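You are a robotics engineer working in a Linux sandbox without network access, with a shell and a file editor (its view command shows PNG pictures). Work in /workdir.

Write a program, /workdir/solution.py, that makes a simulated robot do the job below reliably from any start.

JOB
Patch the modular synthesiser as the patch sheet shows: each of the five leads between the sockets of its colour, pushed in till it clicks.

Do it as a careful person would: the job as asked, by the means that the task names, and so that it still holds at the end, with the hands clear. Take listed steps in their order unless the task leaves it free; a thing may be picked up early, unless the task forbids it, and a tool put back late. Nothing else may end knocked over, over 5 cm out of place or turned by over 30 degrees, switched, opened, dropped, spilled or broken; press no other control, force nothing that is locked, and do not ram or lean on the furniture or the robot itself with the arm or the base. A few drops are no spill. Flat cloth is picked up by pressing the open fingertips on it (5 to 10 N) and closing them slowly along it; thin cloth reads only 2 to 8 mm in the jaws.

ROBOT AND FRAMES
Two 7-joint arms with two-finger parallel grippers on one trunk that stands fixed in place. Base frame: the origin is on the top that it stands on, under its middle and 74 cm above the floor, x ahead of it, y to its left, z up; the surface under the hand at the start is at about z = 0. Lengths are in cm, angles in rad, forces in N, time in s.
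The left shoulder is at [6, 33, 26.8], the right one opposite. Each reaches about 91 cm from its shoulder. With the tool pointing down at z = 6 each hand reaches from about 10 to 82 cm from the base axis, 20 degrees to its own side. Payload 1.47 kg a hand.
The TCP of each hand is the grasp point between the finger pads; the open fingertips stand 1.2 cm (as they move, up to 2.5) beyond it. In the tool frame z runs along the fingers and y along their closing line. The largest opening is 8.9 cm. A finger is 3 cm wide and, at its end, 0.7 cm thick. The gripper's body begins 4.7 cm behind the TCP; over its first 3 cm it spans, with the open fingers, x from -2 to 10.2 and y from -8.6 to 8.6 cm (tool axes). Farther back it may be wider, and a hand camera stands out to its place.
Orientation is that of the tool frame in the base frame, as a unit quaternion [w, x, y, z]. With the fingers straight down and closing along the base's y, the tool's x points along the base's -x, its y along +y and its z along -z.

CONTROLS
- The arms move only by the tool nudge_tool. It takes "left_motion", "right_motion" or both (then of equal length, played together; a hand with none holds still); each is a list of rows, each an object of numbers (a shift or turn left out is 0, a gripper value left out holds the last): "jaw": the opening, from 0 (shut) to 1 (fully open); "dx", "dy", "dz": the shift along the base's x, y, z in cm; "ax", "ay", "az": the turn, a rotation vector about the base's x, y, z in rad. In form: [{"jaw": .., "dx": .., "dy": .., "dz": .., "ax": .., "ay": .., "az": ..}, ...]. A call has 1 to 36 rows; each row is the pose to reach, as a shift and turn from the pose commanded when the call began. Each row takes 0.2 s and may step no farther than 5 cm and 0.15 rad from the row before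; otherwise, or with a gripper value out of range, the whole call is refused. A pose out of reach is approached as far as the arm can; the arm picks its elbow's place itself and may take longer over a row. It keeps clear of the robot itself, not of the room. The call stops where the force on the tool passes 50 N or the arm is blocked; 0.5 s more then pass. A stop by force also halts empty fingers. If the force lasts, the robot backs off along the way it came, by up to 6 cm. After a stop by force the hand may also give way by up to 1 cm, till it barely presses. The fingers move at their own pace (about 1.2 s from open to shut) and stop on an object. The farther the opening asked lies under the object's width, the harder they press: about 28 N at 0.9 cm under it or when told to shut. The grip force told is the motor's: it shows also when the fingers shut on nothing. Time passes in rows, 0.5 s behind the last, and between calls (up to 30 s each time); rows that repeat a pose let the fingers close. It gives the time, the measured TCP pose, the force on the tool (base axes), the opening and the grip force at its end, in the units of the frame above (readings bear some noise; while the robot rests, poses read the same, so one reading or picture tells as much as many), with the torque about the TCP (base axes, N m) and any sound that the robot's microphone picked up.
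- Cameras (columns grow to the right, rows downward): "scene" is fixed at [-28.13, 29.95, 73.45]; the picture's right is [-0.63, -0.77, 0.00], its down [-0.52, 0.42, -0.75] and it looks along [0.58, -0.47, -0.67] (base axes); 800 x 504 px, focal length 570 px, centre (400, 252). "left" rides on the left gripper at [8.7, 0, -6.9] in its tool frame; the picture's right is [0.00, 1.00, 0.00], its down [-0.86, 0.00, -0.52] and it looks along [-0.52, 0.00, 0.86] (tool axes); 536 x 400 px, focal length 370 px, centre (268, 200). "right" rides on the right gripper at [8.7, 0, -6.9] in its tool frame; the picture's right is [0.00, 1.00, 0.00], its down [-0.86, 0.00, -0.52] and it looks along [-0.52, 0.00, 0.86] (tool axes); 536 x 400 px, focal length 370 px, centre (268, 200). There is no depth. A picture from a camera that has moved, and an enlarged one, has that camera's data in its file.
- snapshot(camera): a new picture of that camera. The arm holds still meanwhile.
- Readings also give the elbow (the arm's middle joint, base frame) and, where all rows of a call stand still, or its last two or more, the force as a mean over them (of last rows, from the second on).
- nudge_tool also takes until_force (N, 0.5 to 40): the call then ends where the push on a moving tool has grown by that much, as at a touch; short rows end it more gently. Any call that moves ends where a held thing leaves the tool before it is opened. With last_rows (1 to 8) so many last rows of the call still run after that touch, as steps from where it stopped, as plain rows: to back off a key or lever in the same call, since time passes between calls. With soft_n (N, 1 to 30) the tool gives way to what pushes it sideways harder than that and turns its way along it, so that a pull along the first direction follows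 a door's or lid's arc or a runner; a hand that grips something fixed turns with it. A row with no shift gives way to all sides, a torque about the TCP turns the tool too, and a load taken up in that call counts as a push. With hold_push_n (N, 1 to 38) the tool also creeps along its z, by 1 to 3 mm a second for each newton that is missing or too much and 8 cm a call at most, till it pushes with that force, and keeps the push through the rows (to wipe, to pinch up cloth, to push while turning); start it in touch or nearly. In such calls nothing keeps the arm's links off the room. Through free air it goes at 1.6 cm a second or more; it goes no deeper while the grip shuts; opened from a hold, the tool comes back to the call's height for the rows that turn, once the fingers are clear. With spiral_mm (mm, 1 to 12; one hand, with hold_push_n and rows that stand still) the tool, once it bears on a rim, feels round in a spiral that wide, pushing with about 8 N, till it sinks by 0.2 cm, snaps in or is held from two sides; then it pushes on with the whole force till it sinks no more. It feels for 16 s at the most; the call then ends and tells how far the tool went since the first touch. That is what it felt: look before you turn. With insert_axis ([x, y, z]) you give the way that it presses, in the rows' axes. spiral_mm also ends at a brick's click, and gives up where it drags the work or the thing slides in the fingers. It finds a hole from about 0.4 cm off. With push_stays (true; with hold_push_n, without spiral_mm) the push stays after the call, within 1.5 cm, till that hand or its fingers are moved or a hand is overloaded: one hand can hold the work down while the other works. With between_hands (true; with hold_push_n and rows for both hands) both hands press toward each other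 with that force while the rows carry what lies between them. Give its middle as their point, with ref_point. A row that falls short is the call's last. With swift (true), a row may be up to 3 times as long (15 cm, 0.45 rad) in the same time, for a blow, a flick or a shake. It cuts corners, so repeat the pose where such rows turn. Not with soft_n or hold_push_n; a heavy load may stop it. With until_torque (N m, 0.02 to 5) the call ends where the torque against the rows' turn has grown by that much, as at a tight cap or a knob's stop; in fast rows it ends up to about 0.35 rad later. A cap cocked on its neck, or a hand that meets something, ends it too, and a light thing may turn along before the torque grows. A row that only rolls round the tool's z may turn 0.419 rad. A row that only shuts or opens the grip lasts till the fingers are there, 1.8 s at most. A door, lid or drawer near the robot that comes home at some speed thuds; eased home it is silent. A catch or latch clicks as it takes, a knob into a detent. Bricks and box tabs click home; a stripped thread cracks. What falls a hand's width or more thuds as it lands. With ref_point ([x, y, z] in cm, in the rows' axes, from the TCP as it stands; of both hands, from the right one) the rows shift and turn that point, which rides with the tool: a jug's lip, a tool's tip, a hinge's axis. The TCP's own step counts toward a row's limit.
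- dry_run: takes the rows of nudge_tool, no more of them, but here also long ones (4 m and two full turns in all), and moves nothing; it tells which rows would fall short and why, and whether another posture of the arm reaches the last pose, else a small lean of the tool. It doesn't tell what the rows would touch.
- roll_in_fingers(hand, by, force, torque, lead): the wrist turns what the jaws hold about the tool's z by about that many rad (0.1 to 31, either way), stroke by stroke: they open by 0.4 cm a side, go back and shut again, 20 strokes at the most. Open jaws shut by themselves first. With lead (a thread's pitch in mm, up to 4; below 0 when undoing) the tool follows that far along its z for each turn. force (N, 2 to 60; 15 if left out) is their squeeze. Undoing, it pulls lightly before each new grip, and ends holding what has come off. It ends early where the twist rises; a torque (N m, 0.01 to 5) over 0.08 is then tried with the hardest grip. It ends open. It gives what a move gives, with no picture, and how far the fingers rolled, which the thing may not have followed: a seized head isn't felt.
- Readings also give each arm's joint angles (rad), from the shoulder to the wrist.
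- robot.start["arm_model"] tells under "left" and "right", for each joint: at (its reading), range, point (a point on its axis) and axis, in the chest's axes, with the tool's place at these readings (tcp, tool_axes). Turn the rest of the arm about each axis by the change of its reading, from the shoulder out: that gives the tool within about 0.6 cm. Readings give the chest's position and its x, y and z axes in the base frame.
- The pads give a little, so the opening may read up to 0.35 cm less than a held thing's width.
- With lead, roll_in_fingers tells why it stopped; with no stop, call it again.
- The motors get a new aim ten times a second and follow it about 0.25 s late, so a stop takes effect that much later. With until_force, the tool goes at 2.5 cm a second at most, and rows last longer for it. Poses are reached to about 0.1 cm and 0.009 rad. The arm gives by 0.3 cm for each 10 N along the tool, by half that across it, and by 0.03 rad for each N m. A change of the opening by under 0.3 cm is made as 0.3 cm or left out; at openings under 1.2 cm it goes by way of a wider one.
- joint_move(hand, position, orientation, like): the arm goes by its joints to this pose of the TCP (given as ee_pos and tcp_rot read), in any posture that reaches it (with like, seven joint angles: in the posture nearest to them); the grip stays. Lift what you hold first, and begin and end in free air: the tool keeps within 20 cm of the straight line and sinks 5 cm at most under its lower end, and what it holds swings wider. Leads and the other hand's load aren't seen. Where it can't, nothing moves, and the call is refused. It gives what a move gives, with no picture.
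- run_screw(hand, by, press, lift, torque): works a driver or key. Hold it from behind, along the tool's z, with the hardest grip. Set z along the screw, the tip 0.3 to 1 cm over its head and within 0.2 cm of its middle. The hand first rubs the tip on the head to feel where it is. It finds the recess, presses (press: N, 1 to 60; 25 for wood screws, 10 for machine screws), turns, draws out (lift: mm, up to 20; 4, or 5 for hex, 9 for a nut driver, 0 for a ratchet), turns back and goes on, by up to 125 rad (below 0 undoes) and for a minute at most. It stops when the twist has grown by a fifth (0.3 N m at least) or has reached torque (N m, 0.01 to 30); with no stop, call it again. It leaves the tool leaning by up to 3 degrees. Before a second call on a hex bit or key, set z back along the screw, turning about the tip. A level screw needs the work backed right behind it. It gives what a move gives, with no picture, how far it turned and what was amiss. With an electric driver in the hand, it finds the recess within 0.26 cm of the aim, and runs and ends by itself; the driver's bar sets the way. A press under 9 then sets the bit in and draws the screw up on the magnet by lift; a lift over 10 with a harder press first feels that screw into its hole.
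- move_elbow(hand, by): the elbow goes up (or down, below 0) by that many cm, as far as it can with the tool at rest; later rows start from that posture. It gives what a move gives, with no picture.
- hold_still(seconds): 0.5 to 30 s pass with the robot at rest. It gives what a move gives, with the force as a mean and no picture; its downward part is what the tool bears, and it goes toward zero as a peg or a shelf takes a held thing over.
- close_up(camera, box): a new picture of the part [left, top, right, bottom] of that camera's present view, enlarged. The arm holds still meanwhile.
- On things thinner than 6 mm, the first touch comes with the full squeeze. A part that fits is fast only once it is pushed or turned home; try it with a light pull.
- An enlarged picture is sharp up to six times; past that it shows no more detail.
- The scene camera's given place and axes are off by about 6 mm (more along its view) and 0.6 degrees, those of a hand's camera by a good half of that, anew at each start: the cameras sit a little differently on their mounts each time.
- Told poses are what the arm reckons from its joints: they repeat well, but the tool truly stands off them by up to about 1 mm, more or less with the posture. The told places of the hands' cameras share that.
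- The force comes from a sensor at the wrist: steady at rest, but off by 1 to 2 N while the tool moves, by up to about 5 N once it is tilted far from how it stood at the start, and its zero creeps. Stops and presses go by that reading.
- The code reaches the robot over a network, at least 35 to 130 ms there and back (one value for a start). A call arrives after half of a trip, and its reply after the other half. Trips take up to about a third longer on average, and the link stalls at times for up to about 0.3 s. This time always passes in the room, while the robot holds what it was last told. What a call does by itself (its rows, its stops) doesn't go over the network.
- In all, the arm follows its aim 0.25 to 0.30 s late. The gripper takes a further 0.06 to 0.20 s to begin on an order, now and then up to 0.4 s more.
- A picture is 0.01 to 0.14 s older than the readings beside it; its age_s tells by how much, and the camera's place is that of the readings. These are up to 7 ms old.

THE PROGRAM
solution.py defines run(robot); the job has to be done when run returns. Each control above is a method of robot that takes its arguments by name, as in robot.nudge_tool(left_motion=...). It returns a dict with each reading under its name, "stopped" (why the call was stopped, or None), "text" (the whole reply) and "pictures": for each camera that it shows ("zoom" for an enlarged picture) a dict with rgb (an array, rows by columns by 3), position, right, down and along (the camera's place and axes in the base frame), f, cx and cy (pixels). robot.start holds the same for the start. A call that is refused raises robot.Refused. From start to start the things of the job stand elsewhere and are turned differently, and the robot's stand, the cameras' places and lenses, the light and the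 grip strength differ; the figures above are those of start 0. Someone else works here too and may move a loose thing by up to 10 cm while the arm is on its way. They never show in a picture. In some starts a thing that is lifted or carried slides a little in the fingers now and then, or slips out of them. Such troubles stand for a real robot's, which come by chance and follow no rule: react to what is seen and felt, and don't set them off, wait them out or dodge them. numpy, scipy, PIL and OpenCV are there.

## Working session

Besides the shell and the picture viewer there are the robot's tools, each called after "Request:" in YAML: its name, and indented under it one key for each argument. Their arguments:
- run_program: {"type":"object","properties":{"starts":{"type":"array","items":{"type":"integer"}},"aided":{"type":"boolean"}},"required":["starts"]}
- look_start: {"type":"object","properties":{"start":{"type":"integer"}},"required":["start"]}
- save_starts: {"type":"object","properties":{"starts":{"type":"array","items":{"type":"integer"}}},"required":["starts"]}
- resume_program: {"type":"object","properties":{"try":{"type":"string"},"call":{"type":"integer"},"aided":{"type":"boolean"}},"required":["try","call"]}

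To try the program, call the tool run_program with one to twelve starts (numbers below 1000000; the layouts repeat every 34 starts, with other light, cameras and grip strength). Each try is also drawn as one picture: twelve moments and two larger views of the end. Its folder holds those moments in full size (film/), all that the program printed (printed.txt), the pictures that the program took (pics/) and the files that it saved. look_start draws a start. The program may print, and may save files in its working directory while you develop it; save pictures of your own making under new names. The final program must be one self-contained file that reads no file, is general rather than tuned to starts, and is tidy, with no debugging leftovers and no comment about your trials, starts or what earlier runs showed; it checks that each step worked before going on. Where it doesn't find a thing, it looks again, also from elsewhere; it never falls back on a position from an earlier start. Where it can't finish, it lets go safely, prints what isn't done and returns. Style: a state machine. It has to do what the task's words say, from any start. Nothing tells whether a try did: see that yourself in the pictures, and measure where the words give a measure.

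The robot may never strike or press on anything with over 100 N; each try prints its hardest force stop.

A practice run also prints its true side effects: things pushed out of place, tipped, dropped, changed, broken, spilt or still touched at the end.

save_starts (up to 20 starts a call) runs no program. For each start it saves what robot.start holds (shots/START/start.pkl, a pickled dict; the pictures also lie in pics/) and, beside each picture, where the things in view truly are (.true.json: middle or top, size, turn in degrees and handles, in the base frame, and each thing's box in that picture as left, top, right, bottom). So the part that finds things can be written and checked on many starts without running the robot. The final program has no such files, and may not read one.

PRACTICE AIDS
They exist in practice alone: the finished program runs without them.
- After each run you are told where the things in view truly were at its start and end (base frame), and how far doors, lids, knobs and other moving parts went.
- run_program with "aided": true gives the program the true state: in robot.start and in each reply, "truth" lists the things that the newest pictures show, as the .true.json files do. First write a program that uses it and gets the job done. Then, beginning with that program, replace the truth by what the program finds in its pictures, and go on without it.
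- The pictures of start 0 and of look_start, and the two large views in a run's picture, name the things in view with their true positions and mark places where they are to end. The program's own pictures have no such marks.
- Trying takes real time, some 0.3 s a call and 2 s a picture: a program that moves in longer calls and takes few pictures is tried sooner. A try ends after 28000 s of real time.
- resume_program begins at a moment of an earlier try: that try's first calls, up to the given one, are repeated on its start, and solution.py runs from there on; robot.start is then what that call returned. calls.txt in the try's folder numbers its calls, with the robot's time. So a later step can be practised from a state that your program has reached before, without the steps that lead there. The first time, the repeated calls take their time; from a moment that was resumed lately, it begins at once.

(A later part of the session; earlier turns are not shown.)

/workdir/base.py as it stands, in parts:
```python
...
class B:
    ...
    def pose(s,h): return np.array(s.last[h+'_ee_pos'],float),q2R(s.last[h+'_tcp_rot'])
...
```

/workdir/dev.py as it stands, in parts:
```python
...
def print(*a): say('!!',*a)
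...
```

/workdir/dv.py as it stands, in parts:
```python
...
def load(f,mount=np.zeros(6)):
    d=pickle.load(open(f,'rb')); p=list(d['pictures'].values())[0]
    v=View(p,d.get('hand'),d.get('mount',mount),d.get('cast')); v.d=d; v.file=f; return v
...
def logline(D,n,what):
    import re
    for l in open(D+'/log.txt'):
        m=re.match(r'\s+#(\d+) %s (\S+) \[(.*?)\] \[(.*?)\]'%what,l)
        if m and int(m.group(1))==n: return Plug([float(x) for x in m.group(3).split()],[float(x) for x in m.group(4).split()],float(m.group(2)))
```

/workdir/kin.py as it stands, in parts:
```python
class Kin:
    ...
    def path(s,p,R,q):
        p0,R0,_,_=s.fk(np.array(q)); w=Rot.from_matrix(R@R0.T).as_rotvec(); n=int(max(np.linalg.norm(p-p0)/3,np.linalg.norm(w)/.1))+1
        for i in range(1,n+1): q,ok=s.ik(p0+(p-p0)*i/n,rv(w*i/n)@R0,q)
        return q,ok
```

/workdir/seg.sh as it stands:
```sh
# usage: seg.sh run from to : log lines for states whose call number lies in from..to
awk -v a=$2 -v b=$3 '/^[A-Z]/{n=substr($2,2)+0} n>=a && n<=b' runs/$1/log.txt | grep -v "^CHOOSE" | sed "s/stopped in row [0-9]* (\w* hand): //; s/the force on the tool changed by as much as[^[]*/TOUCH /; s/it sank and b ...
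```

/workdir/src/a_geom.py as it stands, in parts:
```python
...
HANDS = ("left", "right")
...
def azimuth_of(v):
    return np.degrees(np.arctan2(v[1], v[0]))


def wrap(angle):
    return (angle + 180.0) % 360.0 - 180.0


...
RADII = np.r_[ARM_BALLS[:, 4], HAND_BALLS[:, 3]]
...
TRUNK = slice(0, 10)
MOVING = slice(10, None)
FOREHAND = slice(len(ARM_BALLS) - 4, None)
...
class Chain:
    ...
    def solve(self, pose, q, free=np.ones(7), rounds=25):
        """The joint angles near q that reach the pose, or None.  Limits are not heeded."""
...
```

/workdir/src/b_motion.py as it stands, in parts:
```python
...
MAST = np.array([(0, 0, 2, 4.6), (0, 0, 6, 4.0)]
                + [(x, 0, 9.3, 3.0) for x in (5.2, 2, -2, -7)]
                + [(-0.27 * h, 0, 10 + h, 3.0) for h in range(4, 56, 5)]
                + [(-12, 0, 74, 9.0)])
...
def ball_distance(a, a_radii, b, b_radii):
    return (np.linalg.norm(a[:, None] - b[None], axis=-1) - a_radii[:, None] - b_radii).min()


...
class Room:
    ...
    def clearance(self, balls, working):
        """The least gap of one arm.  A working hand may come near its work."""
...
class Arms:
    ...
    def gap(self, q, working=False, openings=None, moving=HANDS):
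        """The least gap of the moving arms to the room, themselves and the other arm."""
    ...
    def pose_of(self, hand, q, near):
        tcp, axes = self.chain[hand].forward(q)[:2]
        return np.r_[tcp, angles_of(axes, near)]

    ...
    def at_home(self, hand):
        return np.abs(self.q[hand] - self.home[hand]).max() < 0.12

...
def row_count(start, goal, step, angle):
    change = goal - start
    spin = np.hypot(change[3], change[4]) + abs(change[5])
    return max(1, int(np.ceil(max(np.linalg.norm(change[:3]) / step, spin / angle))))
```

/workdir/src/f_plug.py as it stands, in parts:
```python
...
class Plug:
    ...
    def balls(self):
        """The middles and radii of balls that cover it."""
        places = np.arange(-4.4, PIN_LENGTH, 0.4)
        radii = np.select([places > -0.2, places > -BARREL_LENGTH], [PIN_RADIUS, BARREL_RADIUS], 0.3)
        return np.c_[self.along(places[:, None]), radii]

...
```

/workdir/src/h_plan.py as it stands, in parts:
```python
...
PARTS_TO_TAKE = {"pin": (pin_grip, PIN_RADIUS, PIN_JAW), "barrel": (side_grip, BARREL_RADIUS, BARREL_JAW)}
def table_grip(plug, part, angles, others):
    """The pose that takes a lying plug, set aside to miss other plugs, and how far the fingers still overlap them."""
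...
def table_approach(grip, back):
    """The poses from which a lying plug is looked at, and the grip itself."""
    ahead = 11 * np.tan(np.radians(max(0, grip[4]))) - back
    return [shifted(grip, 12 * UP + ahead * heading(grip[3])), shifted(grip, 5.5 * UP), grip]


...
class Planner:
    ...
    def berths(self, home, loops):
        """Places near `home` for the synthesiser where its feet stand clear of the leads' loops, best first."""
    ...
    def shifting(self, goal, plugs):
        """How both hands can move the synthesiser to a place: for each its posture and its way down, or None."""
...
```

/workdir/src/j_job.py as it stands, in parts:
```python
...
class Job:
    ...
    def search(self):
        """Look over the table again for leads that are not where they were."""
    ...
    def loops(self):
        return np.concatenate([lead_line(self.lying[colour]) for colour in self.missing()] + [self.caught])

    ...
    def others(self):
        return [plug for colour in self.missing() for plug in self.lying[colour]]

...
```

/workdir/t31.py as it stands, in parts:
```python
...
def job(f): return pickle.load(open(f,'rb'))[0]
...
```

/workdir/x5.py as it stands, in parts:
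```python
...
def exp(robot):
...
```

```bash
cd /workdir && cat > t80.py <<'EOF'
from t31 import *
def why(a,steps,q,openings,margin=.1):
    q=dict(q)
    for k,goals in enumerate(steps):
        starts={h:a.pose_of(h,q[h],goals[h][3]) for h in goals}; least=min(margin,a.gap(q,True,openings,goals)-.1)
        count=max(row_count(starts[h],goals[h],4.,10.) for h in goals)
        for i in range(1,count+1):
            for h in goals:
                q[h]=a.chain[h].solve(starts[h]+(goals[h]-starts[h])*i/count,q[h])
                if q[h] is None: return 'step %d no IK'%k
                c=a.chain[h]; s=np.minimum(q[h]-c.low,c.high-q[h])
                if s.min()<.03: return 'step %d J%d %.2f'%(k,s.argmin()+1,q[h][s.argmin()])
            g=a.gap(q,True,openings,goals)
            if g<least:
                b=c.balls(q[h],openings[h]); 
                return 'step %d gap %.2f room %.2f mast %.2f self %.2f'%(k,g,a.room.clearance(b,True),ball_distance(b[MOVING],RADII[MOVING],MAST[:,:3],MAST[:,3]),ball_distance(b[FOREHAND],RADII[FOREHAND],b[TRUNK],RADII[TRUNK])-1.2)
    return 'ok'
if __name__=='__main__':
  for D in sorted(glob.glob('runs/035*')):
    L=open(D+'/log.txt').read().split('\n'); S=[(i,l.split()[0],int(l.split()[1][1:])) for i,l in enumerate(L) if l[:1].isupper() and l.split()[1][0]=='#']
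    for (i,st,n),(i2,st2,n2) in zip(S,S[1:]):
        if st in('PICK','CLEAR') and st2=='CHOOSE' and (st=='PICK' or n2-n<9):
            r=[l for l in L[i+1:i2] if 'refine' in l]
            if not r or 'none' in r[0]: print(D[5:],n,st,'not seen'); continue
            m=int(r[0].split()[0][1:]); j=job(D+'/job%03d.pk'%n); j2=job(D+'/job%03d.pk'%n2)
            if j.state.name=='CHOOSE': continue
            plug=logline(D,m,'refine_lying'); h=j.holder; exp,part,ang,_=j.target; a=j2.arms
            oth=[o for o in j2.others() if np.linalg.norm(o.front-plug.front)>.3]; pl=[o for o in j2.others() if np.linalg.norm(o.front-plug.front)<=.3]
            fs=table_grip(exp,part,ang,[o for o in j.others() if o is not exp])[1]; grip,ov=table_grip(plug,part,ang,oth)
            print(D[5:],n,st,j.colour,h,part,ang,'moved %.1f %.0f'%(np.linalg.norm(exp.front-plug.front),wrap(azimuth_of(exp.axis)-azimuth_of(plug.axis))),'ov %.1f/%.1f'%(ov,fs),pl and pl[0].neighbours,why(a,[{h:p} for p in table_approach(grip,0)[1:]],a.q,{h:PARTS_TO_TAKE[part][2]}))
EOF
python t80.py 2>&1 | cut -c1-170; cat src/g_eyes.py | sed -n 60,165p
```

```text
035_start100 90 PICK white left pin (0, 0) moved 0.1 -1 ov 0.0/0.0 set() step 1 J4 3.01
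035_start100 187 PICK green right pin (0, -8) moved 0.1 0 ov 0.0/0.0 set() step 1 J4 3.01
035_start100 192 PICK green right pin (0, -8) moved 0.0 -1 ov 0.0/0.0 set() step 1 J4 3.01
035_start100 317 PICK not seen
035_start70 103 PICK white left pin (0, 0) moved 0.8 27 ov 0.0/0.0 set() step 0 J4 3.01
035_start70 238 PICK green right pin (0, 0) moved 0.3 12 ov 0.0/0.0 set() step 1 J4 3.01
035_start70 454 PICK not seen
035_start70 460 CLEAR red right barrel (0, -25) moved 0.1 -2 ov 0.7/0.0 {'red'} ok
035_start70 464 CLEAR blue left barrel (0, -25) moved 1.4 -20 ov 0.1/0.0 set() step 0 J7 3.06
035_start70 471 CLEAR blue left barrel (-12, -25) moved 0.0 0 ov 1.1/0.1 {'yellow'} step 1 J7 3.03
035_start70 592 PICK not seen
035_start70 611 PICK not seen
035_start72 245 PICK green right pin (0, 0) moved 2.1 -27 ov 0.0/0.0 set() step 1 J4 3.03
035_start72 455 PICK red right pin (0, 0) moved 0.1 -0 ov 0.0/0.0 set() step 1 J4 3.01
035_start72 464 PICK red right pin (0, 0) moved 0.0 0 ov 0.0/0.0 set() step 1 J4 3.01
035_start72 468 CLEAR red right barrel (180, 0) moved 0.1 -0 ov 0.0/0.0 set() step 1 J4 3.01
035_start72 783 PICK red right pin (16, 0) moved 0.3 5 ov 0.0/0.0 set() step 1 gap -0.10 room -0.10 mast -0.10 self 4.39
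035_start76 211 CLEAR green right barrel (0, -38) moved 0.1 -2 ov 0.0/0.0 set() step 1 J4 3.01
035_start79 171 CLEAR green right barrel (0, -52) moved 0.2 1 ov 0.0/0.0 set() step 1 J7 3.02
035_start79 176 CLEAR green right barrel (0, -52) moved 0.0 0 ov 0.0/0.0 set() step 1 J7 3.02
035_start79 180 CLEAR green right barrel (0, -52) moved 0.0 0 ov 0.0/0.0 set() step 1 J7 3.02
035_start79 333 PICK red right pin (0, 0) moved 0.0 1 ov 0.0/0.0 set() step 1 J4 3.01
035_start79 553 CLEAR green right barrel (0, -52) moved 0.1 2 ov 0.0/0.0 set() step 1 J7 3.02
035_start80 605 PICK red right pin (0, 0) moved 3.1 -42 ov 0.0/0.0 set() step 0 J7 -3.09
035_start84 315 PICK not seen
035_start84 377 PICK red right pin (0, 0) moved 0.9 -8 ov 0.3/0.0 {'red'} step 1 J4 3.03
035_start84 474 CLEAR blue left barrel (0, -25) moved 0.1 1 ov 0.6/0.0 set() ok
035_start84 492 PICK blue left pin (0, 0) moved 0.2 -4 ov 0.0/0.0 {'yellow'} ok
035_start84 510 PICK not seen
035_start87 272 PICK yellow right pin (0, 0) moved 0.5 -28 ov 0.0/0.0 set() step 1 J4 3.03
035_start87 518 CLEAR blue right barrel (0, 0) moved 0.1 1 ov 0.0/0.0 set() step 1 J4 3.01
035_start92 207 PICK not seen
035_start92 350 PICK yellow left pin (0, 0) moved 0.4 3 ov 1.3/0.0 {'yellow'} ok
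035_start93 336 PICK yellow left pin (9, 0) moved 0.0 1 ov 0.0/0.0 set() step 1 J4 3.01
035_start93 343 PICK yellow left pin (9, 0) moved 0.0 -0 ov 0.0/0.0 set() step 1 J4 3.01
035_start99 76 PICK white left pin (16, -8) moved 0.1 0 ov 0.0/0.0 set() step 1 J4 3.01
            return True
        rings = {i: pixel for i, pixel in spot_rings(view, self.room.synth).items() if i in free}
        if len(rings) < max(2, 0.4 * len(free)):
            return False
        frame, _, agreeing = fit_synth([(view, rings)], self.room.synth)
        if agreeing < max(2, 0.4 * len(free)):
            return False
        if agreeing >= 4:
            self.room.synth = frame
        return True

    def calibrate(self, hand):
        """Find how a camera sits on its mount, from the sockets seen from several sides."""
        side, views = SIDE[hand], []
        for azimuth, tilt, distance in ((-90, -5, 20), (-45, -31, 36), (0, -25, 24), (90, 0, 24), (180, 0, 30)):
            poses = [camera_pose(self.room.synth.to_base((-1, aside * side), PANEL_Z), distance + back,
                                 azimuth * side, tilt + lean * heading(azimuth)[1])
                     for aside, lean, back in ((0, 0, 0), (6, 0, 3), (10, 15, 6), (10, 25, 10))]
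            views += itertools.islice(self.views_from(hand, poses), 1)
        sightings = [(view, spot_rings(view, self.room.synth, 1.8)) for view in views]
        frame, mounts, agreeing = fit_synth(sightings, self.room.synth, {hand: self.mounts[hand]})
        if len(views) < 2 or agreeing < max(12, 0.8 * sum(len(rings) for _, rings in sightings)):
            raise Trouble(f"the {hand} camera could not be calibrated")
        self.room.synth, self.mounts[hand], self.casts[hand] = frame, mounts[hand], colour_cast(views)

    def read_patch(self, hand):
        """The two sockets of each colour, as the patch sheet shows them."""
        y = self.room.synth.origin[1]
        poses = [camera_pose([42, y + aside, 16], distance, 180, tilt)
                 for aside, distance, tilt in ((0, 34, 28), (-9, 36, 24), (9, 36, 24), (0, 40, 15))]
        for view in self.views_from(hand, poses):
            reading = read_sheet(view)
            if reading:
                self.room.sheet, patch = reading
                return patch
        raise Trouble("the patch sheet could not be read")

    def table_views(self, hand):
        """Pictures of the table on one hand's side of the synthesiser."""
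        side, y = SIDE[hand], self.room.synth.origin[1]
        return self.views_from(hand, [camera_pose([x, y + side * aside, 0], 42, azimuth * side, -25)
                                      for x, aside, azimuth in ((22, 25, 90), (22, 44, 90), (22, 33, 0),
                                                                (16, 20, 0), (30, 28, 45))])

    def panel_views(self, hand):
        """Pictures of the whole panel from above."""
        middle = self.room.synth.to_base((-1, 0), PANEL_Z)
        return self.views_from(hand, [camera_pose(middle, 42, azimuth * SIDE[hand], tilt)
                                      for azimuth, tilt in ((0, -22), (-60, -10), (60, -10))])

    def empty_sockets(self, hand, sockets, least):
        """Those of some sockets where at least so many pictures show a bare ring, the surest last."""
        circle = 0.45 * np.array([heading(azimuth) for azimuth in range(0, 360, 15)])
        counts = dict.fromkeys(sockets, 0)
        for view in self.panel_views(hand):
            for index in set(spot_rings(view, self.room.synth, 0.4)) & set(sockets):
                ring = view.sample(self.room.synth.to_base(SOCKETS[index], PANEL_Z) + circle)
                counts[index] += np.median(np.linalg.norm(np.log(ring / view.cast + 12) @ CHROMA, axis=1)) < 0.07
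        return sorted((index for index in sockets if counts[index] >= least), key=counts.get)

    def lying_plugs(self, view, colour):
        least = 0.8 if colour == "white" else 0.66
        return [plug for plug in search_lying(view, colour)
                if plug.score > least and not self.room.hides(view.place, plug.along(-BARREL_LENGTH / 2))]

    def refine_lying(self, hand, colour, plug):
        """A closer fit of a lying plug (None if it is not there), and the picture."""
        for _ in range(2):
            like = Likeness(self.look(hand, plug.along(-0.3), 13), colour, plug.front)
            guess, plug = plug, lying_family(plug, 0.4).fit([like], 600, np.outer((0.5, 1.0, 1.5), (1, 0, 0, 0, 0)))
            if plug.score < 0.55:
                return None, like.view
            if np.linalg.norm(plug.front - guess.front) < 0.8:
                break
        return plug, like.view

    def plug_in_air(self, hand, colour, guess, poses, doubt, earlier=()):
        """Fit a plug to pictures from some poses.  Gives it (None if it is not seen) and their likenesses."""
        likenesses = list(earlier)
        for pose in poses:
            self.arms.move({hand: pose}, rest=1)
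            view = self.look(hand, guess.along(-1.2), 11 + 1.5 * doubt[0] ** 2)
            likenesses.append(Likeness(view, colour, guess.front, 0.6 if colour == "white" else 1.0))
        plug = fit_airborne(likenesses, guess, doubt)
        return plug if plug.score > (0.45 if colour == "white" else 0.6) else None, likenesses

    def held_plug(self, hand, colour, held, tip_level):
        """Where a plug sits in the fingers, and the picture.

        One camera tells its distance poorly; the height of its tip settles that.
        """
        pose = self.arms.pose[hand]
        view = self.look(hand, to_base(pose, held.along(-0.3)), 9.0)
        return fit_held(Likeness(view.in_tool(pose), colour, held.front), held, pose, tip_level), view

    def standing_plug(self, hand, colour, mouth):
        """The plug that stands in a socket, between a hand's open fingers."""
        view = self.look(hand, mouth + 1.2 * UP, 9.0)
        return fit_standing(Likeness(view, colour, mouth), mouth)

    def socket_place(self, view, index):
        """Where a socket is by a close picture, or else by the synthesiser's frame."""
        rings = spot_rings(view, self.room.synth, 0.6)
        if index in rings:
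            return view.on_level(rings[index], PANEL_Z)
        return self.room.synth.to_base(SOCKETS[index], PANEL_Z)
```

```bash
cd /workdir && python -c "
import pickle;d=pickle.load(open('shots/0/start.pkl','rb'));print(d['arm_model']['left']['range'])"; bash seg.sh 035_start70 339 412 190 | grep -v "^   \[" | head -24; echo; bash seg.sh 035_start80 454 660 200 | grep -v "^   \[" | head -70
```

```text
[[-3.05433, 3.05433], [-2.02458, 2.05949], [-3.05433, 3.05433], [-0.05236, 3.15905], [-3.05433, 3.05433], [-1.65806, 3.10669], [-3.05433, 3.05433]]
CLEAR #339 t=591 yellow left ['barrel', (0, -38)]
   #345 refine_lying 0.98 [15.75 29.77  0.57] [-0.93 -0.38 -0.03] err [-0.11  0.01  0.  ] tilt 88/90
!! CLEAR: the left hand fell short
RECOVER #348 t=609 yellow left 
SEARCH #354 t=617 yellow left 
FREE #366 t=633 yellow left 
   snag ['red', 'red'] 2.8
   #370 stopped (right hand): LIMIT at 50 N (the r [] [] 
!! FREE: stopped (right hand): LIMIT at 50 N (the readings are from after the stop); the commanded pose is now the measured one
RECOVER #371 t=640 yellow left 
SEARCH #379 t=650 yellow left 
FREE #389 t=663 yellow left 
   snag ['red', 'red', 'red'] 2.8
   #393 stopped (right hand): LIMIT at 50 N (the r [] [] 
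!! FREE: stopped (right hand): LIMIT at 50 N (the readings are from after the stop); the commanded pose is now the measured one
RECOVER #394 t=669 yellow left 
SEARCH #402 t=680 yellow left 
CLEAR #412 t=693 yellow left ['barrel', (0, -38)]
   #415 refine_lying 1.02 [16.62 25.76  0.59] [-0.92 -0.4  -0.02] err [-0.15 -0.09  0.01] tilt 89/90

PICK #454 t=820 blue left ['pin', (0, 0)]
   #458 refine_lying 0.93 [28.12 46.05  0.59] [-0.73  0.69 -0.01] err [-0.03 -0.06 -0.  ] tilt 89/90
CATCH #465 t=853 blue left 
   plug_in_air none
   #482 plug_in_air 0.66 [24.36 23.12 23.6 ] [-0.55 -0.14 -0.82] err [-0.04  0.05  0.04] tilt 34/40
   #484 plug_in_air 0.89 [24.33 23.02 23.68] [-0.59 -0.22 -0.78] err [-0.04  0.02  0.08] tilt 39/40
INSERT_FIRST #488 t=886 blue left 
   #493 TOUCH 'right', [24.86, 8.2, 9.38], [0.1, 0.0, 0.8], 1.25)] d-0.02
   #495 held_plug 0.94 [-0.   -0.01  3.48] [0.41 0.   0.91] err [ 0.06  0.01 -0.06] tilt 0/1
   #497 TOUCH 'right', [26.13, 7.91, 8.53], [0.3, 0.1, 1.5], 1.25)] d0.86
   #499 standing 1.02 [24.83  8.37  5.35] [-0. -0. -1.] err [ 0.03 -0.03  0.05] tilt 0/1
   #507  ['heard: snap'] [('right', [25.45, 8.14, 7.96], [-1.0, -1.4, 8.8], 1.25)] d1.42
   PRESS az-20 0.88[-1 -1 5|-1 -3] 0.89[-2 -2 7|-2 -1] 0.93[-2 -2 9|0 -4] 0.96[-2 -2 12|2 -4] 1.03[-2 -3 14|-1 -5] 1.42[-1 -1 8|5 -5]! 1.43[-1 -2 12|4 -6] 1.43[-2 -2 16|3 -4] 1.44[-2 -2 15|5 -8] 1.44[
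   #514 standing 0.98 [24.83  8.37  4.8 ] [-0. -0. -1.] err [ 0.03 -0.03  0.  ] tilt 0/0
   #516  ['heard: pop'] [('right', [27.87, 7.26, 25.9], [0.1, 0.9, -0.5], 2.64)] 
TAKE #518 t=927 blue left 
   #525 plug_in_air 0.85 [24.84 18.61 24.11] [-0.    0.68 -0.74] err [ 0.04  0.1  -0.02] tilt 43/43
!! TAKE: the blue plug has turned in the fingers
RECOVER #526 t=936 blue left 
TAKE #535 t=950 blue left 
   #544 plug_in_air 0.87 [24.76 18.47 23.7 ] [-0.    0.68 -0.73] err [-0.04  0.05 -0.04] tilt 43/43
INSERT_SECOND #551 t=971 blue left 
   #556 TOUCH 'right', [21.81, 24.61, 9.71], [0.3, 0.4, 1.0], 1.25)] d0.07
   #558 held_plug 0.93 [ 0.32 -0.04  3.55] [0.23 0.   0.97] err [ 0.   -0.04 -0.01] tilt 1/2
   #564  ['heard: snap'] [('right', [22.86, 24.16, 8.35], [1.1, 1.3, 7.9], 1.19)] d1.40
   PRESS az28 0.88[-1 -1 9|4 -6] 0.92[-1 -2 11|6 -4] 0.98[-0 -1 12|4 -5] 1.40[1 1 7|5 1]! 1.40[0 -0 10|8 1] 1.40[-0 -2 13|6 1] 1.41[-0 -3 15|6 3] 1.42[-0 -4 17|7 5] 1.42[-0 -1 8|10 -1]
   #571 standing 0.94 [22.57 24.03  4.73] [-0. -0. -1.] err [-0.03  0.03 -0.07] tilt 0/0
VERIFY #574 t=1003 blue left 
!! The blue lead has come out.
UNPLUG #584 t=1014 blue left 
   #592  ['heard: pop'] [('right', [23.94, 23.61, 10.46], [0.4, 0.1, 0.1], 1.16)] 
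PUT_BACK #593 t=1029 blue left 
PICK #605 t=1076 red right ['pin', (0, 0)]
   #610 refine_lying 0.83 [ 27.23 -16.07   0.59] [-0.41 -0.91 -0.04] err [-0.01  0.06 -0.08] tilt 88/87
PICK #611 t=1096 red right ['pin', (0, 0)]
   #616 refine_lying 0.93 [ 27.25 -16.05   0.57] [-0.41 -0.91 -0.06] err [ 0.02  0.07 -0.07] tilt 87/87
CATCH #623 t=1150 red right 
   #632 plug_in_air 0.88 [17.68 -3.77 18.09] [-0.3   0.07 -0.95] err [-0.06 -0.03 -0.05] tilt 18/18
   #634 plug_in_air 0.97 [17.69 -3.76 18.12] [-0.3   0.07 -0.95] err [-0.05 -0.02 -0.03] tilt 18/18
!! CATCH: the left hand does not hold the red plug
RECOVER #638 t=1171 red right 
CATCH #645 t=1183 red right 
   #654 plug_in_air 0.88 [22.3  -0.72 21.64] [-0.25 -0.15 -0.96] err [-0.07  0.01  0.01] tilt 17/17
   #656 plug_in_air 0.87 [22.31 -0.73 21.65] [-0.25 -0.15 -0.96] err [-0.07  0.01  0.01] tilt 17/17
INSERT_FIRST #660 t=1203 red right 
   #665 TOUCH 'left', [26.53, 24.88, 9.35], [-0.3, 0.6, 1.7], 1.25)] d0.01
   #667 held_plug 1.01 [-0.16 -0.08  3.5 ] [0.4  0.   0.92] err [-0.18 -0.12  0.08] tilt 0/0
   #669 TOUCH 'left', [27.75, 24.2, 8.7], [-0.1, 1.0, 1.2], 1.25)] d0.74
   #671 standing 1.08 [27.27 23.04  5.47] [-0. -0. -1.] err [-0.13 -0.06 -0.03] tilt 0/1
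   #679  ['heard: snap'] [('left', [27.53, 23.65, 8.06], [-0.6, 1.1, 7.5], 1.25)] d1.27
   PRESS az70 0.73[-1 0 3|-0 3] 0.83[-3 0 6|-1 2] 0.86[-2 2 7|-0 2] 0.92[-3 -1 11|5 1] 1.00[-3 2 14|1 5] 1.27[-1 1 7|2 -4]! 1.43[-1 -0 8|3 1] 1.43[-4 -1 15|8 -1] 1.43[-4 0 17|7 -1] 1.43[2 -2 0|6 -2]
   #685 standing 1.00 [27.27 23.04  4.75] [-0. -0. -1.] err [-0.13 -0.06 -0.05] tilt 0/1
```

```bash
cd /workdir && grep -n "green" runs/035_start84/log.txt | grep INSERT; awk '/^INSERT.*green/{p=1} /^(PICK|CLEAR|CHOOSE|TAKE)/{p=0} p' runs/035_start84/log.txt | sed "s/stopped in row [0-9]* (\w* hand): //; s/the force on the tool changed by as much as[^[]*/TOUCH /" | cut -c1-330; grep -c pop runs/035_start84/log.txt; grep "pop\|thud" runs/035*/log.txt | cut -c1-150
```

```text
35:INSERT_FIRST #179 t=320 real=718 green right 
45:INSERT_SECOND #227 t=386 real=918 green right 
INSERT_FIRST #179 t=320 real=718 green right 
   #184 TOUCH [] [('left', [17.36, -0.36, 9.29], [-0.2, 0.0, 0.5], 1.22)] d0.04
   #186 held_plug 0.93 [-0.22  0.1   3.49] [0.39 0.   0.92] err [ 0.03  0.08 -0.04] tilt 1/0
   #188 TOUCH [] [('left', [18.65, 0.12, 8.58], [0.0, -0.4, 0.1], 1.22)] d0.76
   #190 standing 0.98 [18.21 -1.26  5.52] [-0. -0. -1.] err [0.11 0.04 0.02] tilt 0/2
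   #202  ['heard: snap'] [('left', [18.37, -0.57, 7.85], [0.6, -3.1, 6.8], 1.19)] d1.56
   PRESS az70 0.69[-1 2 5|-0 -0] 0.71[-2 3 7|-2 1] 0.76[-2 3 10|-1 -2] 0.78[-2 5 14|-5 -0] 0.82[-2 3 14|1 -3] 0.87[-3 4 17|-4 -0] 0.92[-4 5 19|-4 -2] 0.93[-2 4 19|-3 1] 0.95[-2 2 19|-3 2] 1.56[1 -3 7|1 2]! 1.56[-0 1 14|-1 2] 1.56[0 2 16|-1 5] 1.55[-0 3 18|-1 3] 1.55[2 -1 2|-5 1]
   #208 standing 0.88 [18.21 -1.26  4.77] [-0. -0. -1.] err [ 0.11 -0.06 -0.03] tilt 0/1
INSERT_SECOND #227 t=386 real=918 green right 
   #232 TOUCH [] [('left', [24.73, -10.48, 9.15], [0.4, -0.7, 0.2], 1.15)] d0.11
   #234 held_plug 0.82 [ 0.18 -0.02  3.01] [0.26 0.   0.97] err [ 0.08 -0.04  0.03] tilt 0/0
   #236 TOUCH [] [('left', [25.99, -10.0, 8.31], [0.3, -0.1, 0.3], 1.15)] d0.85
   PRESS az-49 0.85[-1 2 5|-3 -2] 0.85[-0 2 6|-1 -1] 0.88[-1 3 10|-2 -1] 0.90[-1 4 12|-2 -2] 0.94[-2 4 14|-1 2] 1.00[-2 3 15|-2 -2] 1.20[-1 3 14|-2 -2] 1.20[-1 3 17|2 -6] 1.21[-2 4 19|1 -6] 1.22[-2 4 22|0 -7] 1.22[-2 2 21|2 -6] 1.22[-2 3 23|2 -7] 1.22[-2 4 25|3 -6] 1.22[-2 4 26|0 -5] 1.23[-2 4 29|2 -9] 1.20[0 -0 0|-4 -1]
   #254 standing 0.84 [25.65 -9.56  5.03] [-0. -0. -1.] err [ 0.15 -0.06  0.03] tilt 0/2
   #263  ['heard: snap'] [('left', [26.04, -10.06, 8.18], [-0.1, 3.3, 10.5], 1.15)] d1.32
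   PRESS az-48 1.13[-1 1 5|-1 -1] 1.15[-2 4 10|0 1] 1.18[-2 4 11|0 -0] 1.32[-1 3 11|1 0]! 1.39[-1 3 14|4 2] 1.39[-1 3 15|4 5] 1.40[-1 5 19|2 6] 1.40[-0 0 3|2 2]
   #269 standing 0.82 [25.65 -9.56  5.03] [-0. -0. -1.] err [ 0.15 -0.06  0.03] tilt 0/2
   PRESS az-48 1.16[-0 -1 4|17 -1] 1.16[-2 2 9|17 -0] 1.17[-2 2 11|17 1] 1.20[-2 3 14|18 -1] 1.23[-2 3 16|20 -3] 1.22[0 -2 2|17 -4]
   #282 standing 0.85 [25.65 -9.56  5.05] [-0. -0. -1.] err [ 0.15 -0.06  0.05] tilt 0/2
   PRESS az-49 1.08[-2 2 6|-3 -8] 1.09[-2 2 10|-5 -9] 1.15[-2 3 10|-4 -7] 1.31[-2 3 12|1 -8] 1.36[-1 2 13|0 -9] 1.37[-2 3 17|3 -9] 1.37[-2 1 4|-1 -7]
   #296 standing 0.89 [25.65 -9.56  5.05] [-0. -0. -1.] err [ 0.15 -0.06 -0.05] tilt 0/2
0
runs/035_start72/log.txt:   #624  ['heard: thud'] [('right', [11.3, -13.76, 14.05], [0.0, 0.1, -0.7], 2.56)] 
runs/035_start80/log.txt:   #516  ['heard: pop'] [('right', [27.87, 7.26, 25.9], [0.1, 0.9, -0.5], 2.64)] 
runs/035_start80/log.txt:   #592  ['heard: pop'] [('right', [23.94, 23.61, 10.46], [0.4, 0.1, 0.1], 1.16)] 
```

```bash
cd /workdir && python sc.py 035s84:v234 035s84:v254 035s84:v296 035s80:488 035s80:518 035s80:v482 035s80:v731 035s80:772 035s70:371; bash seg.sh 035_start80 720 830 170 | grep -v "^   \[" | head -30
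```

```text
PICK #728 t=1299 blue right ['pin', (0, 0)]
   #735 refine_lying 0.62 [ 29.77 -21.29   0.6 ] [-0.63  0.77 -0.  ] err [-0.05 -0.09 -0.3 ] tilt 90/70
   #738 TOUCH 'right', [28.74, -19.95, 2.86], [0.0, 0.4, 1.2], 2.0)] 
!! PICK: the right hand does not hold the blue plug
RECOVER #741 t=1319 blue right 
SEARCH #748 t=1330 blue right 
PICK #761 t=1348 blue right ['pin', (0, 0)]
   #765 refine_lying 0.91 [ 32.67 -33.87   0.58] [ 0.99  0.13 -0.02] err [ 0.08  0.11 -0.  ] tilt 89/90
CATCH #772 t=1381 blue right 
   plug_in_air none
   plug_in_air none
   plug_in_air none
!! CATCH: the blue plug does not hang in view
RECOVER #792 t=1412 blue right 
CATCH #799 t=1424 blue right 
   plug_in_air none
   plug_in_air none
   plug_in_air none
!! CATCH: the blue plug does not hang in view
```

View /workdir/tmp/a.png

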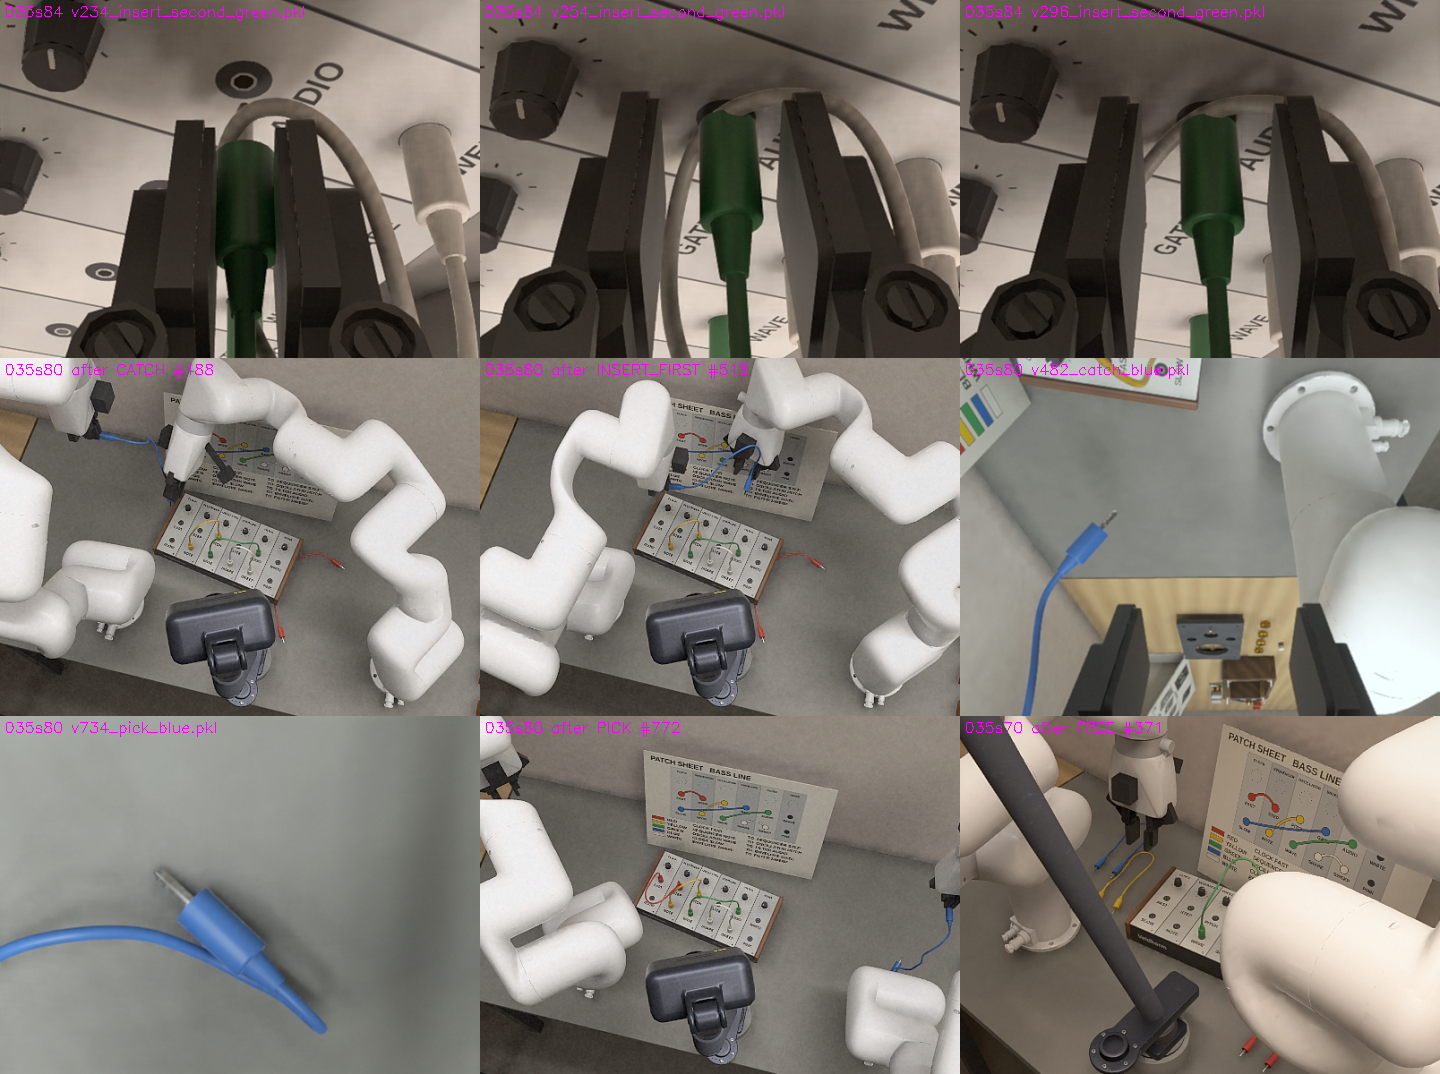

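```bash
cd /workdir && cat > t81.py <<'EOF'
from t31 import *
for n in(339,348,366,371,394):
    j=job('runs/035_start70/job%03d.pk'%n); a=j.arms
    print(n,{h:(a.pose[h].round(1),a.q[h]) for h in HANDS if not a.at_home(h)},a.force['right'],'gap %.1f %.1f'%(a.gap(a.q),a.gap(a.q,True)),j.room.synth.origin,j.room.sheet.origin,j.room.cord_height)
j=job('runs/035_start70/job366.pk')
for b in j.plan.berths(j.place,j.loops()):
    p=j.plan.shifting(b,j.others())
    if p: print(b,{h:(v[0],v[1][0]) for h,v in p.items()}); break
import collections
H=[]
for D in glob.glob('runs/0[23][0-9]*'):
    if not os.path.exists(D+'/log.txt'): continue
    for l in open(D+'/log.txt'):
        m=re.search(r'standing (\S+) \[(.*?)\] \[.*?\] err \[(.*?)\]',l)
        if m and int(D[5:8])>=27:
            z=float(m.group(2).split()[2]); e=float(m.group(3).split()[2]); H.append((z,z-e,float(m.group(1))))
H=np.array(H); s=H[H[:,1]<4.87]; print(len(s),'seated: measured',np.percentile(s[:,0],[50,90,97,99,100])); print(H[(H[:,1]>=4.87)&(H[:,0]<5.25)].T)
EOF
python t81.py 2>&1 | cut -c1-420; sed -n 366,371p runs/035_start70/calls.txt; ls runs/035_start70/film | head -20 | tr '\n' ' '
```

```text
339 {'left': (array([ 24.5,  -4.6,  25.9, -60.4,  12.6,   0.2]), array([-0.11, -0.02,  1.21,  1.93,  0.03,  1.44,  0.04]))} [-0.3  0.   0. ] gap 3.4 8.4 [21.9   5.55  0.  ] [34.15 -0.2   0.  ] 20.0
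348 {'left': (array([  17.5,   30.5,    9.2, -517.7,  -37.6,    0. ]), array([ 0.54, -0.56, -0.73,  2.92, -0.13,  1.29, -2.67]))} [-0.3  0.1  0.2] gap 0.7 1.3 [21.9   5.55  0.  ] [34.15 -0.2   0.  ] 20.0
366 {} [-0.4 -0.1  0.2] gap 8.3 8.3 [23.48  4.75  0.  ] [34.15 -0.2   0.  ] 20.0
371 {'left': (array([  19.6,   19.8,   20.5, -350.1,    7.1,   -0. ]), array([-0.35, -1.34,  0.68,  2.76,  0.67,  1.77,  0.06])), 'right': (array([ 34.4, -31.8,  32.9, -19.2,  -0.1,  -0. ]), array([-0.39, -0.71,  0.29,  2.33,  0.19,  1.5 ,  0.16]))} [-0.3 -0.1  0.2] gap -2.3 -2.3 [23.48  4.75  0.  ] [34.15 -0.2   0.  ] 20.0
394 {'left': (array([  19.6,   19.8,   20.5, -350.1,    7. ,    0.1]), array([-0.35, -1.35,  0.68,  2.77,  0.67,  1.77,  0.06])), 'right': (array([ 34.4, -32. ,  33. , -19.1,  -0.5,  -0.2]), array([-0.39, -0.71,  0.28,  2.33,  0.19,  1.5 ,  0.15]))} [-0.3 -0.1  0.2] gap -2.3 -2.3 [23.44  4.74  0.  ] [34.15 -0.2   0.  ] 20.0
[22.11 -2.71  0.  ] {'left': (array([-0.4 , -1.39,  0.7 ,  2.76,  0.69,  1.81,  0.02]), array([19.64, 19.81, 20.5 ,  9.96,  7.  ,  0.  ])), 'right': (array([ 0.04, -0.75,  0.7 ,  2.6 ,  0.49,  1.2 ,  0.23]), array([ 26.16, -10.52,  20.34,   9.96,   0.  ,   0.  ]))}
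191 seated: measured [4.78 4.85 4.87 4.88 4.88]
[[4.92 5.1  5.17 4.95 5.03 5.03 5.05 5.05 4.85 4.92 4.88 4.93 5.08 5.22 4.92 5.23 5.1  5.23 4.95 4.8  4.88 5.1  4.88 5.02 5.18 5.08 4.87]
 [4.89 5.   5.09 4.9  5.   5.   5.   5.1  4.9  5.   4.9  5.   5.   5.3  5.   5.3  5.1  5.3  4.9  4.9  4.9  5.1  4.9  5.1  5.3  5.1  4.9 ]
 [0.97 0.96 1.01 0.97 0.84 0.82 0.85 0.89 0.86 0.95 0.75 0.99 0.93 0.7  0.89 0.7  0.93 0.69 0.97 0.9  0.95 0.97 0.91 0.97 0.63 1.04 0.99]]
366 633.5 s snapshot
367 635.5 s nudge_tool
368 637.0 s joint_move
369 638.4 s nudge_tool
370 639.7 s joint_move
371 639.7 s snapshot
00_0s.png 01_110s.png 02_340s.png 03_503s.png 04_640s.png 05_822s.png 06_933s.png 07_1093s.png 08_1179s.png 09_1329s.png 10_1520s.png 11_1572s.png 
```

```bash
cd /workdir && python sc.py 035s70:250 035s70:300 035s70:339 035s70:348 035s70:354 035s70:366; bash seg.sh 035_start70 250 339 150 | grep -v PRESS | head -30; grep "^   \[2" runs/035_start70/log.txt | cut -c1-48
```

```text
CATCH #253 t=474 green right 
   plug_in_air none
   #268 plug_in_air 0.83 [21.18 -6.27 21.61] [-0.06 -0.05 -1.  ] err [-0.06 -0.03  0.  ] tilt 5/3
   #270 plug_in_air 0.88 [21.2  -6.3  21.57] [-0.05 -0.04 -1.  ] err [-0.06 -0.06 -0.03] tilt 4/3
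INSERT_FIRST #274 t=503 green right 
   #279 TOUCH 'left', [17.11, 8.4, 9.37], [-0.1, 0.6, 0.9], 1.24)] d0.01
   #281 held_plug 0.95 [-0.21 -0.    3.57] [0.41 0.   0.91] err [-0.08 -0.03  0.07] tilt 0/0
   #283 TOUCH 'left', [18.67, 8.6, 8.5], [0.0, 0.4, 1.2], 1.24)] d0.87
   #285 standing 0.96 [17.28  7.69  5.37] [-0. -0. -1.] err [-0.12 -0.11  0.07] tilt 0/0
   #292  ['heard: snap'] [('left', [17.77, 8.04, 8.07], [-0.2, 1.3, 7.1], 1.24)] d1.27
   #298 standing 0.81 [17.28  7.69  4.72] [-0. -0. -1.] err [-0.12 -0.11 -0.08] tilt 0/1
TAKE #302 t=540 green right 
   #309 plug_in_air 1.02 [13.76 -1.77 23.79] [-0.3  -0.83 -0.48] err [-0.07 -0.02 -0.08] tilt 62/60
INSERT_SECOND #317 t=562 green right 
   #322 TOUCH 'left', [21.86, -2.59, 9.2], [-0.3, 0.2, 1.0], 1.15)] d0.08
   #324 held_plug 0.83 [0.07 0.06 3.09] [0.23 0.   0.97] err [-0.02  0.05  0.03] tilt 1/1
   #326 TOUCH 'left', [23.21, -2.36, 8.33], [-0.1, 0.3, 0.9], 1.15)] d0.89
   #331  ['heard: snap'] [('left', [23.19, -2.39, 7.81], [0.4, 2.0, 8.0], 1.15)] d1.41
   #336 standing 0.77 [22.83 -1.89  4.75] [-0. -0. -1.] err [-0.07  0.01 -0.05] tilt 0/0
CLEAR #339 t=591 yellow left ['barrel', (0, -38)]
   #345 refine_lying 0.98 [15.75 29.77  0.57] [-0.93 -0.38 -0.03] err [-0.11  0.01  0.  ] tilt 88/90
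!! CLEAR: the left hand fell short
   [22.11  1.49  0.  ] 3.6505625967859374 set() 
   [21.89  5.49  0.  ] 3.608378696463451 set() {
   [23.48  4.75  0.  ] 9.95751379048217 set() {'
   [23.44  4.74  0.  ] 9.971334150422093 set() {
   [23.44  4.76  0.  ] 9.98040552780695 set() {'
   [23.43  4.77  0.  ] 9.982256203772224 set() {
```

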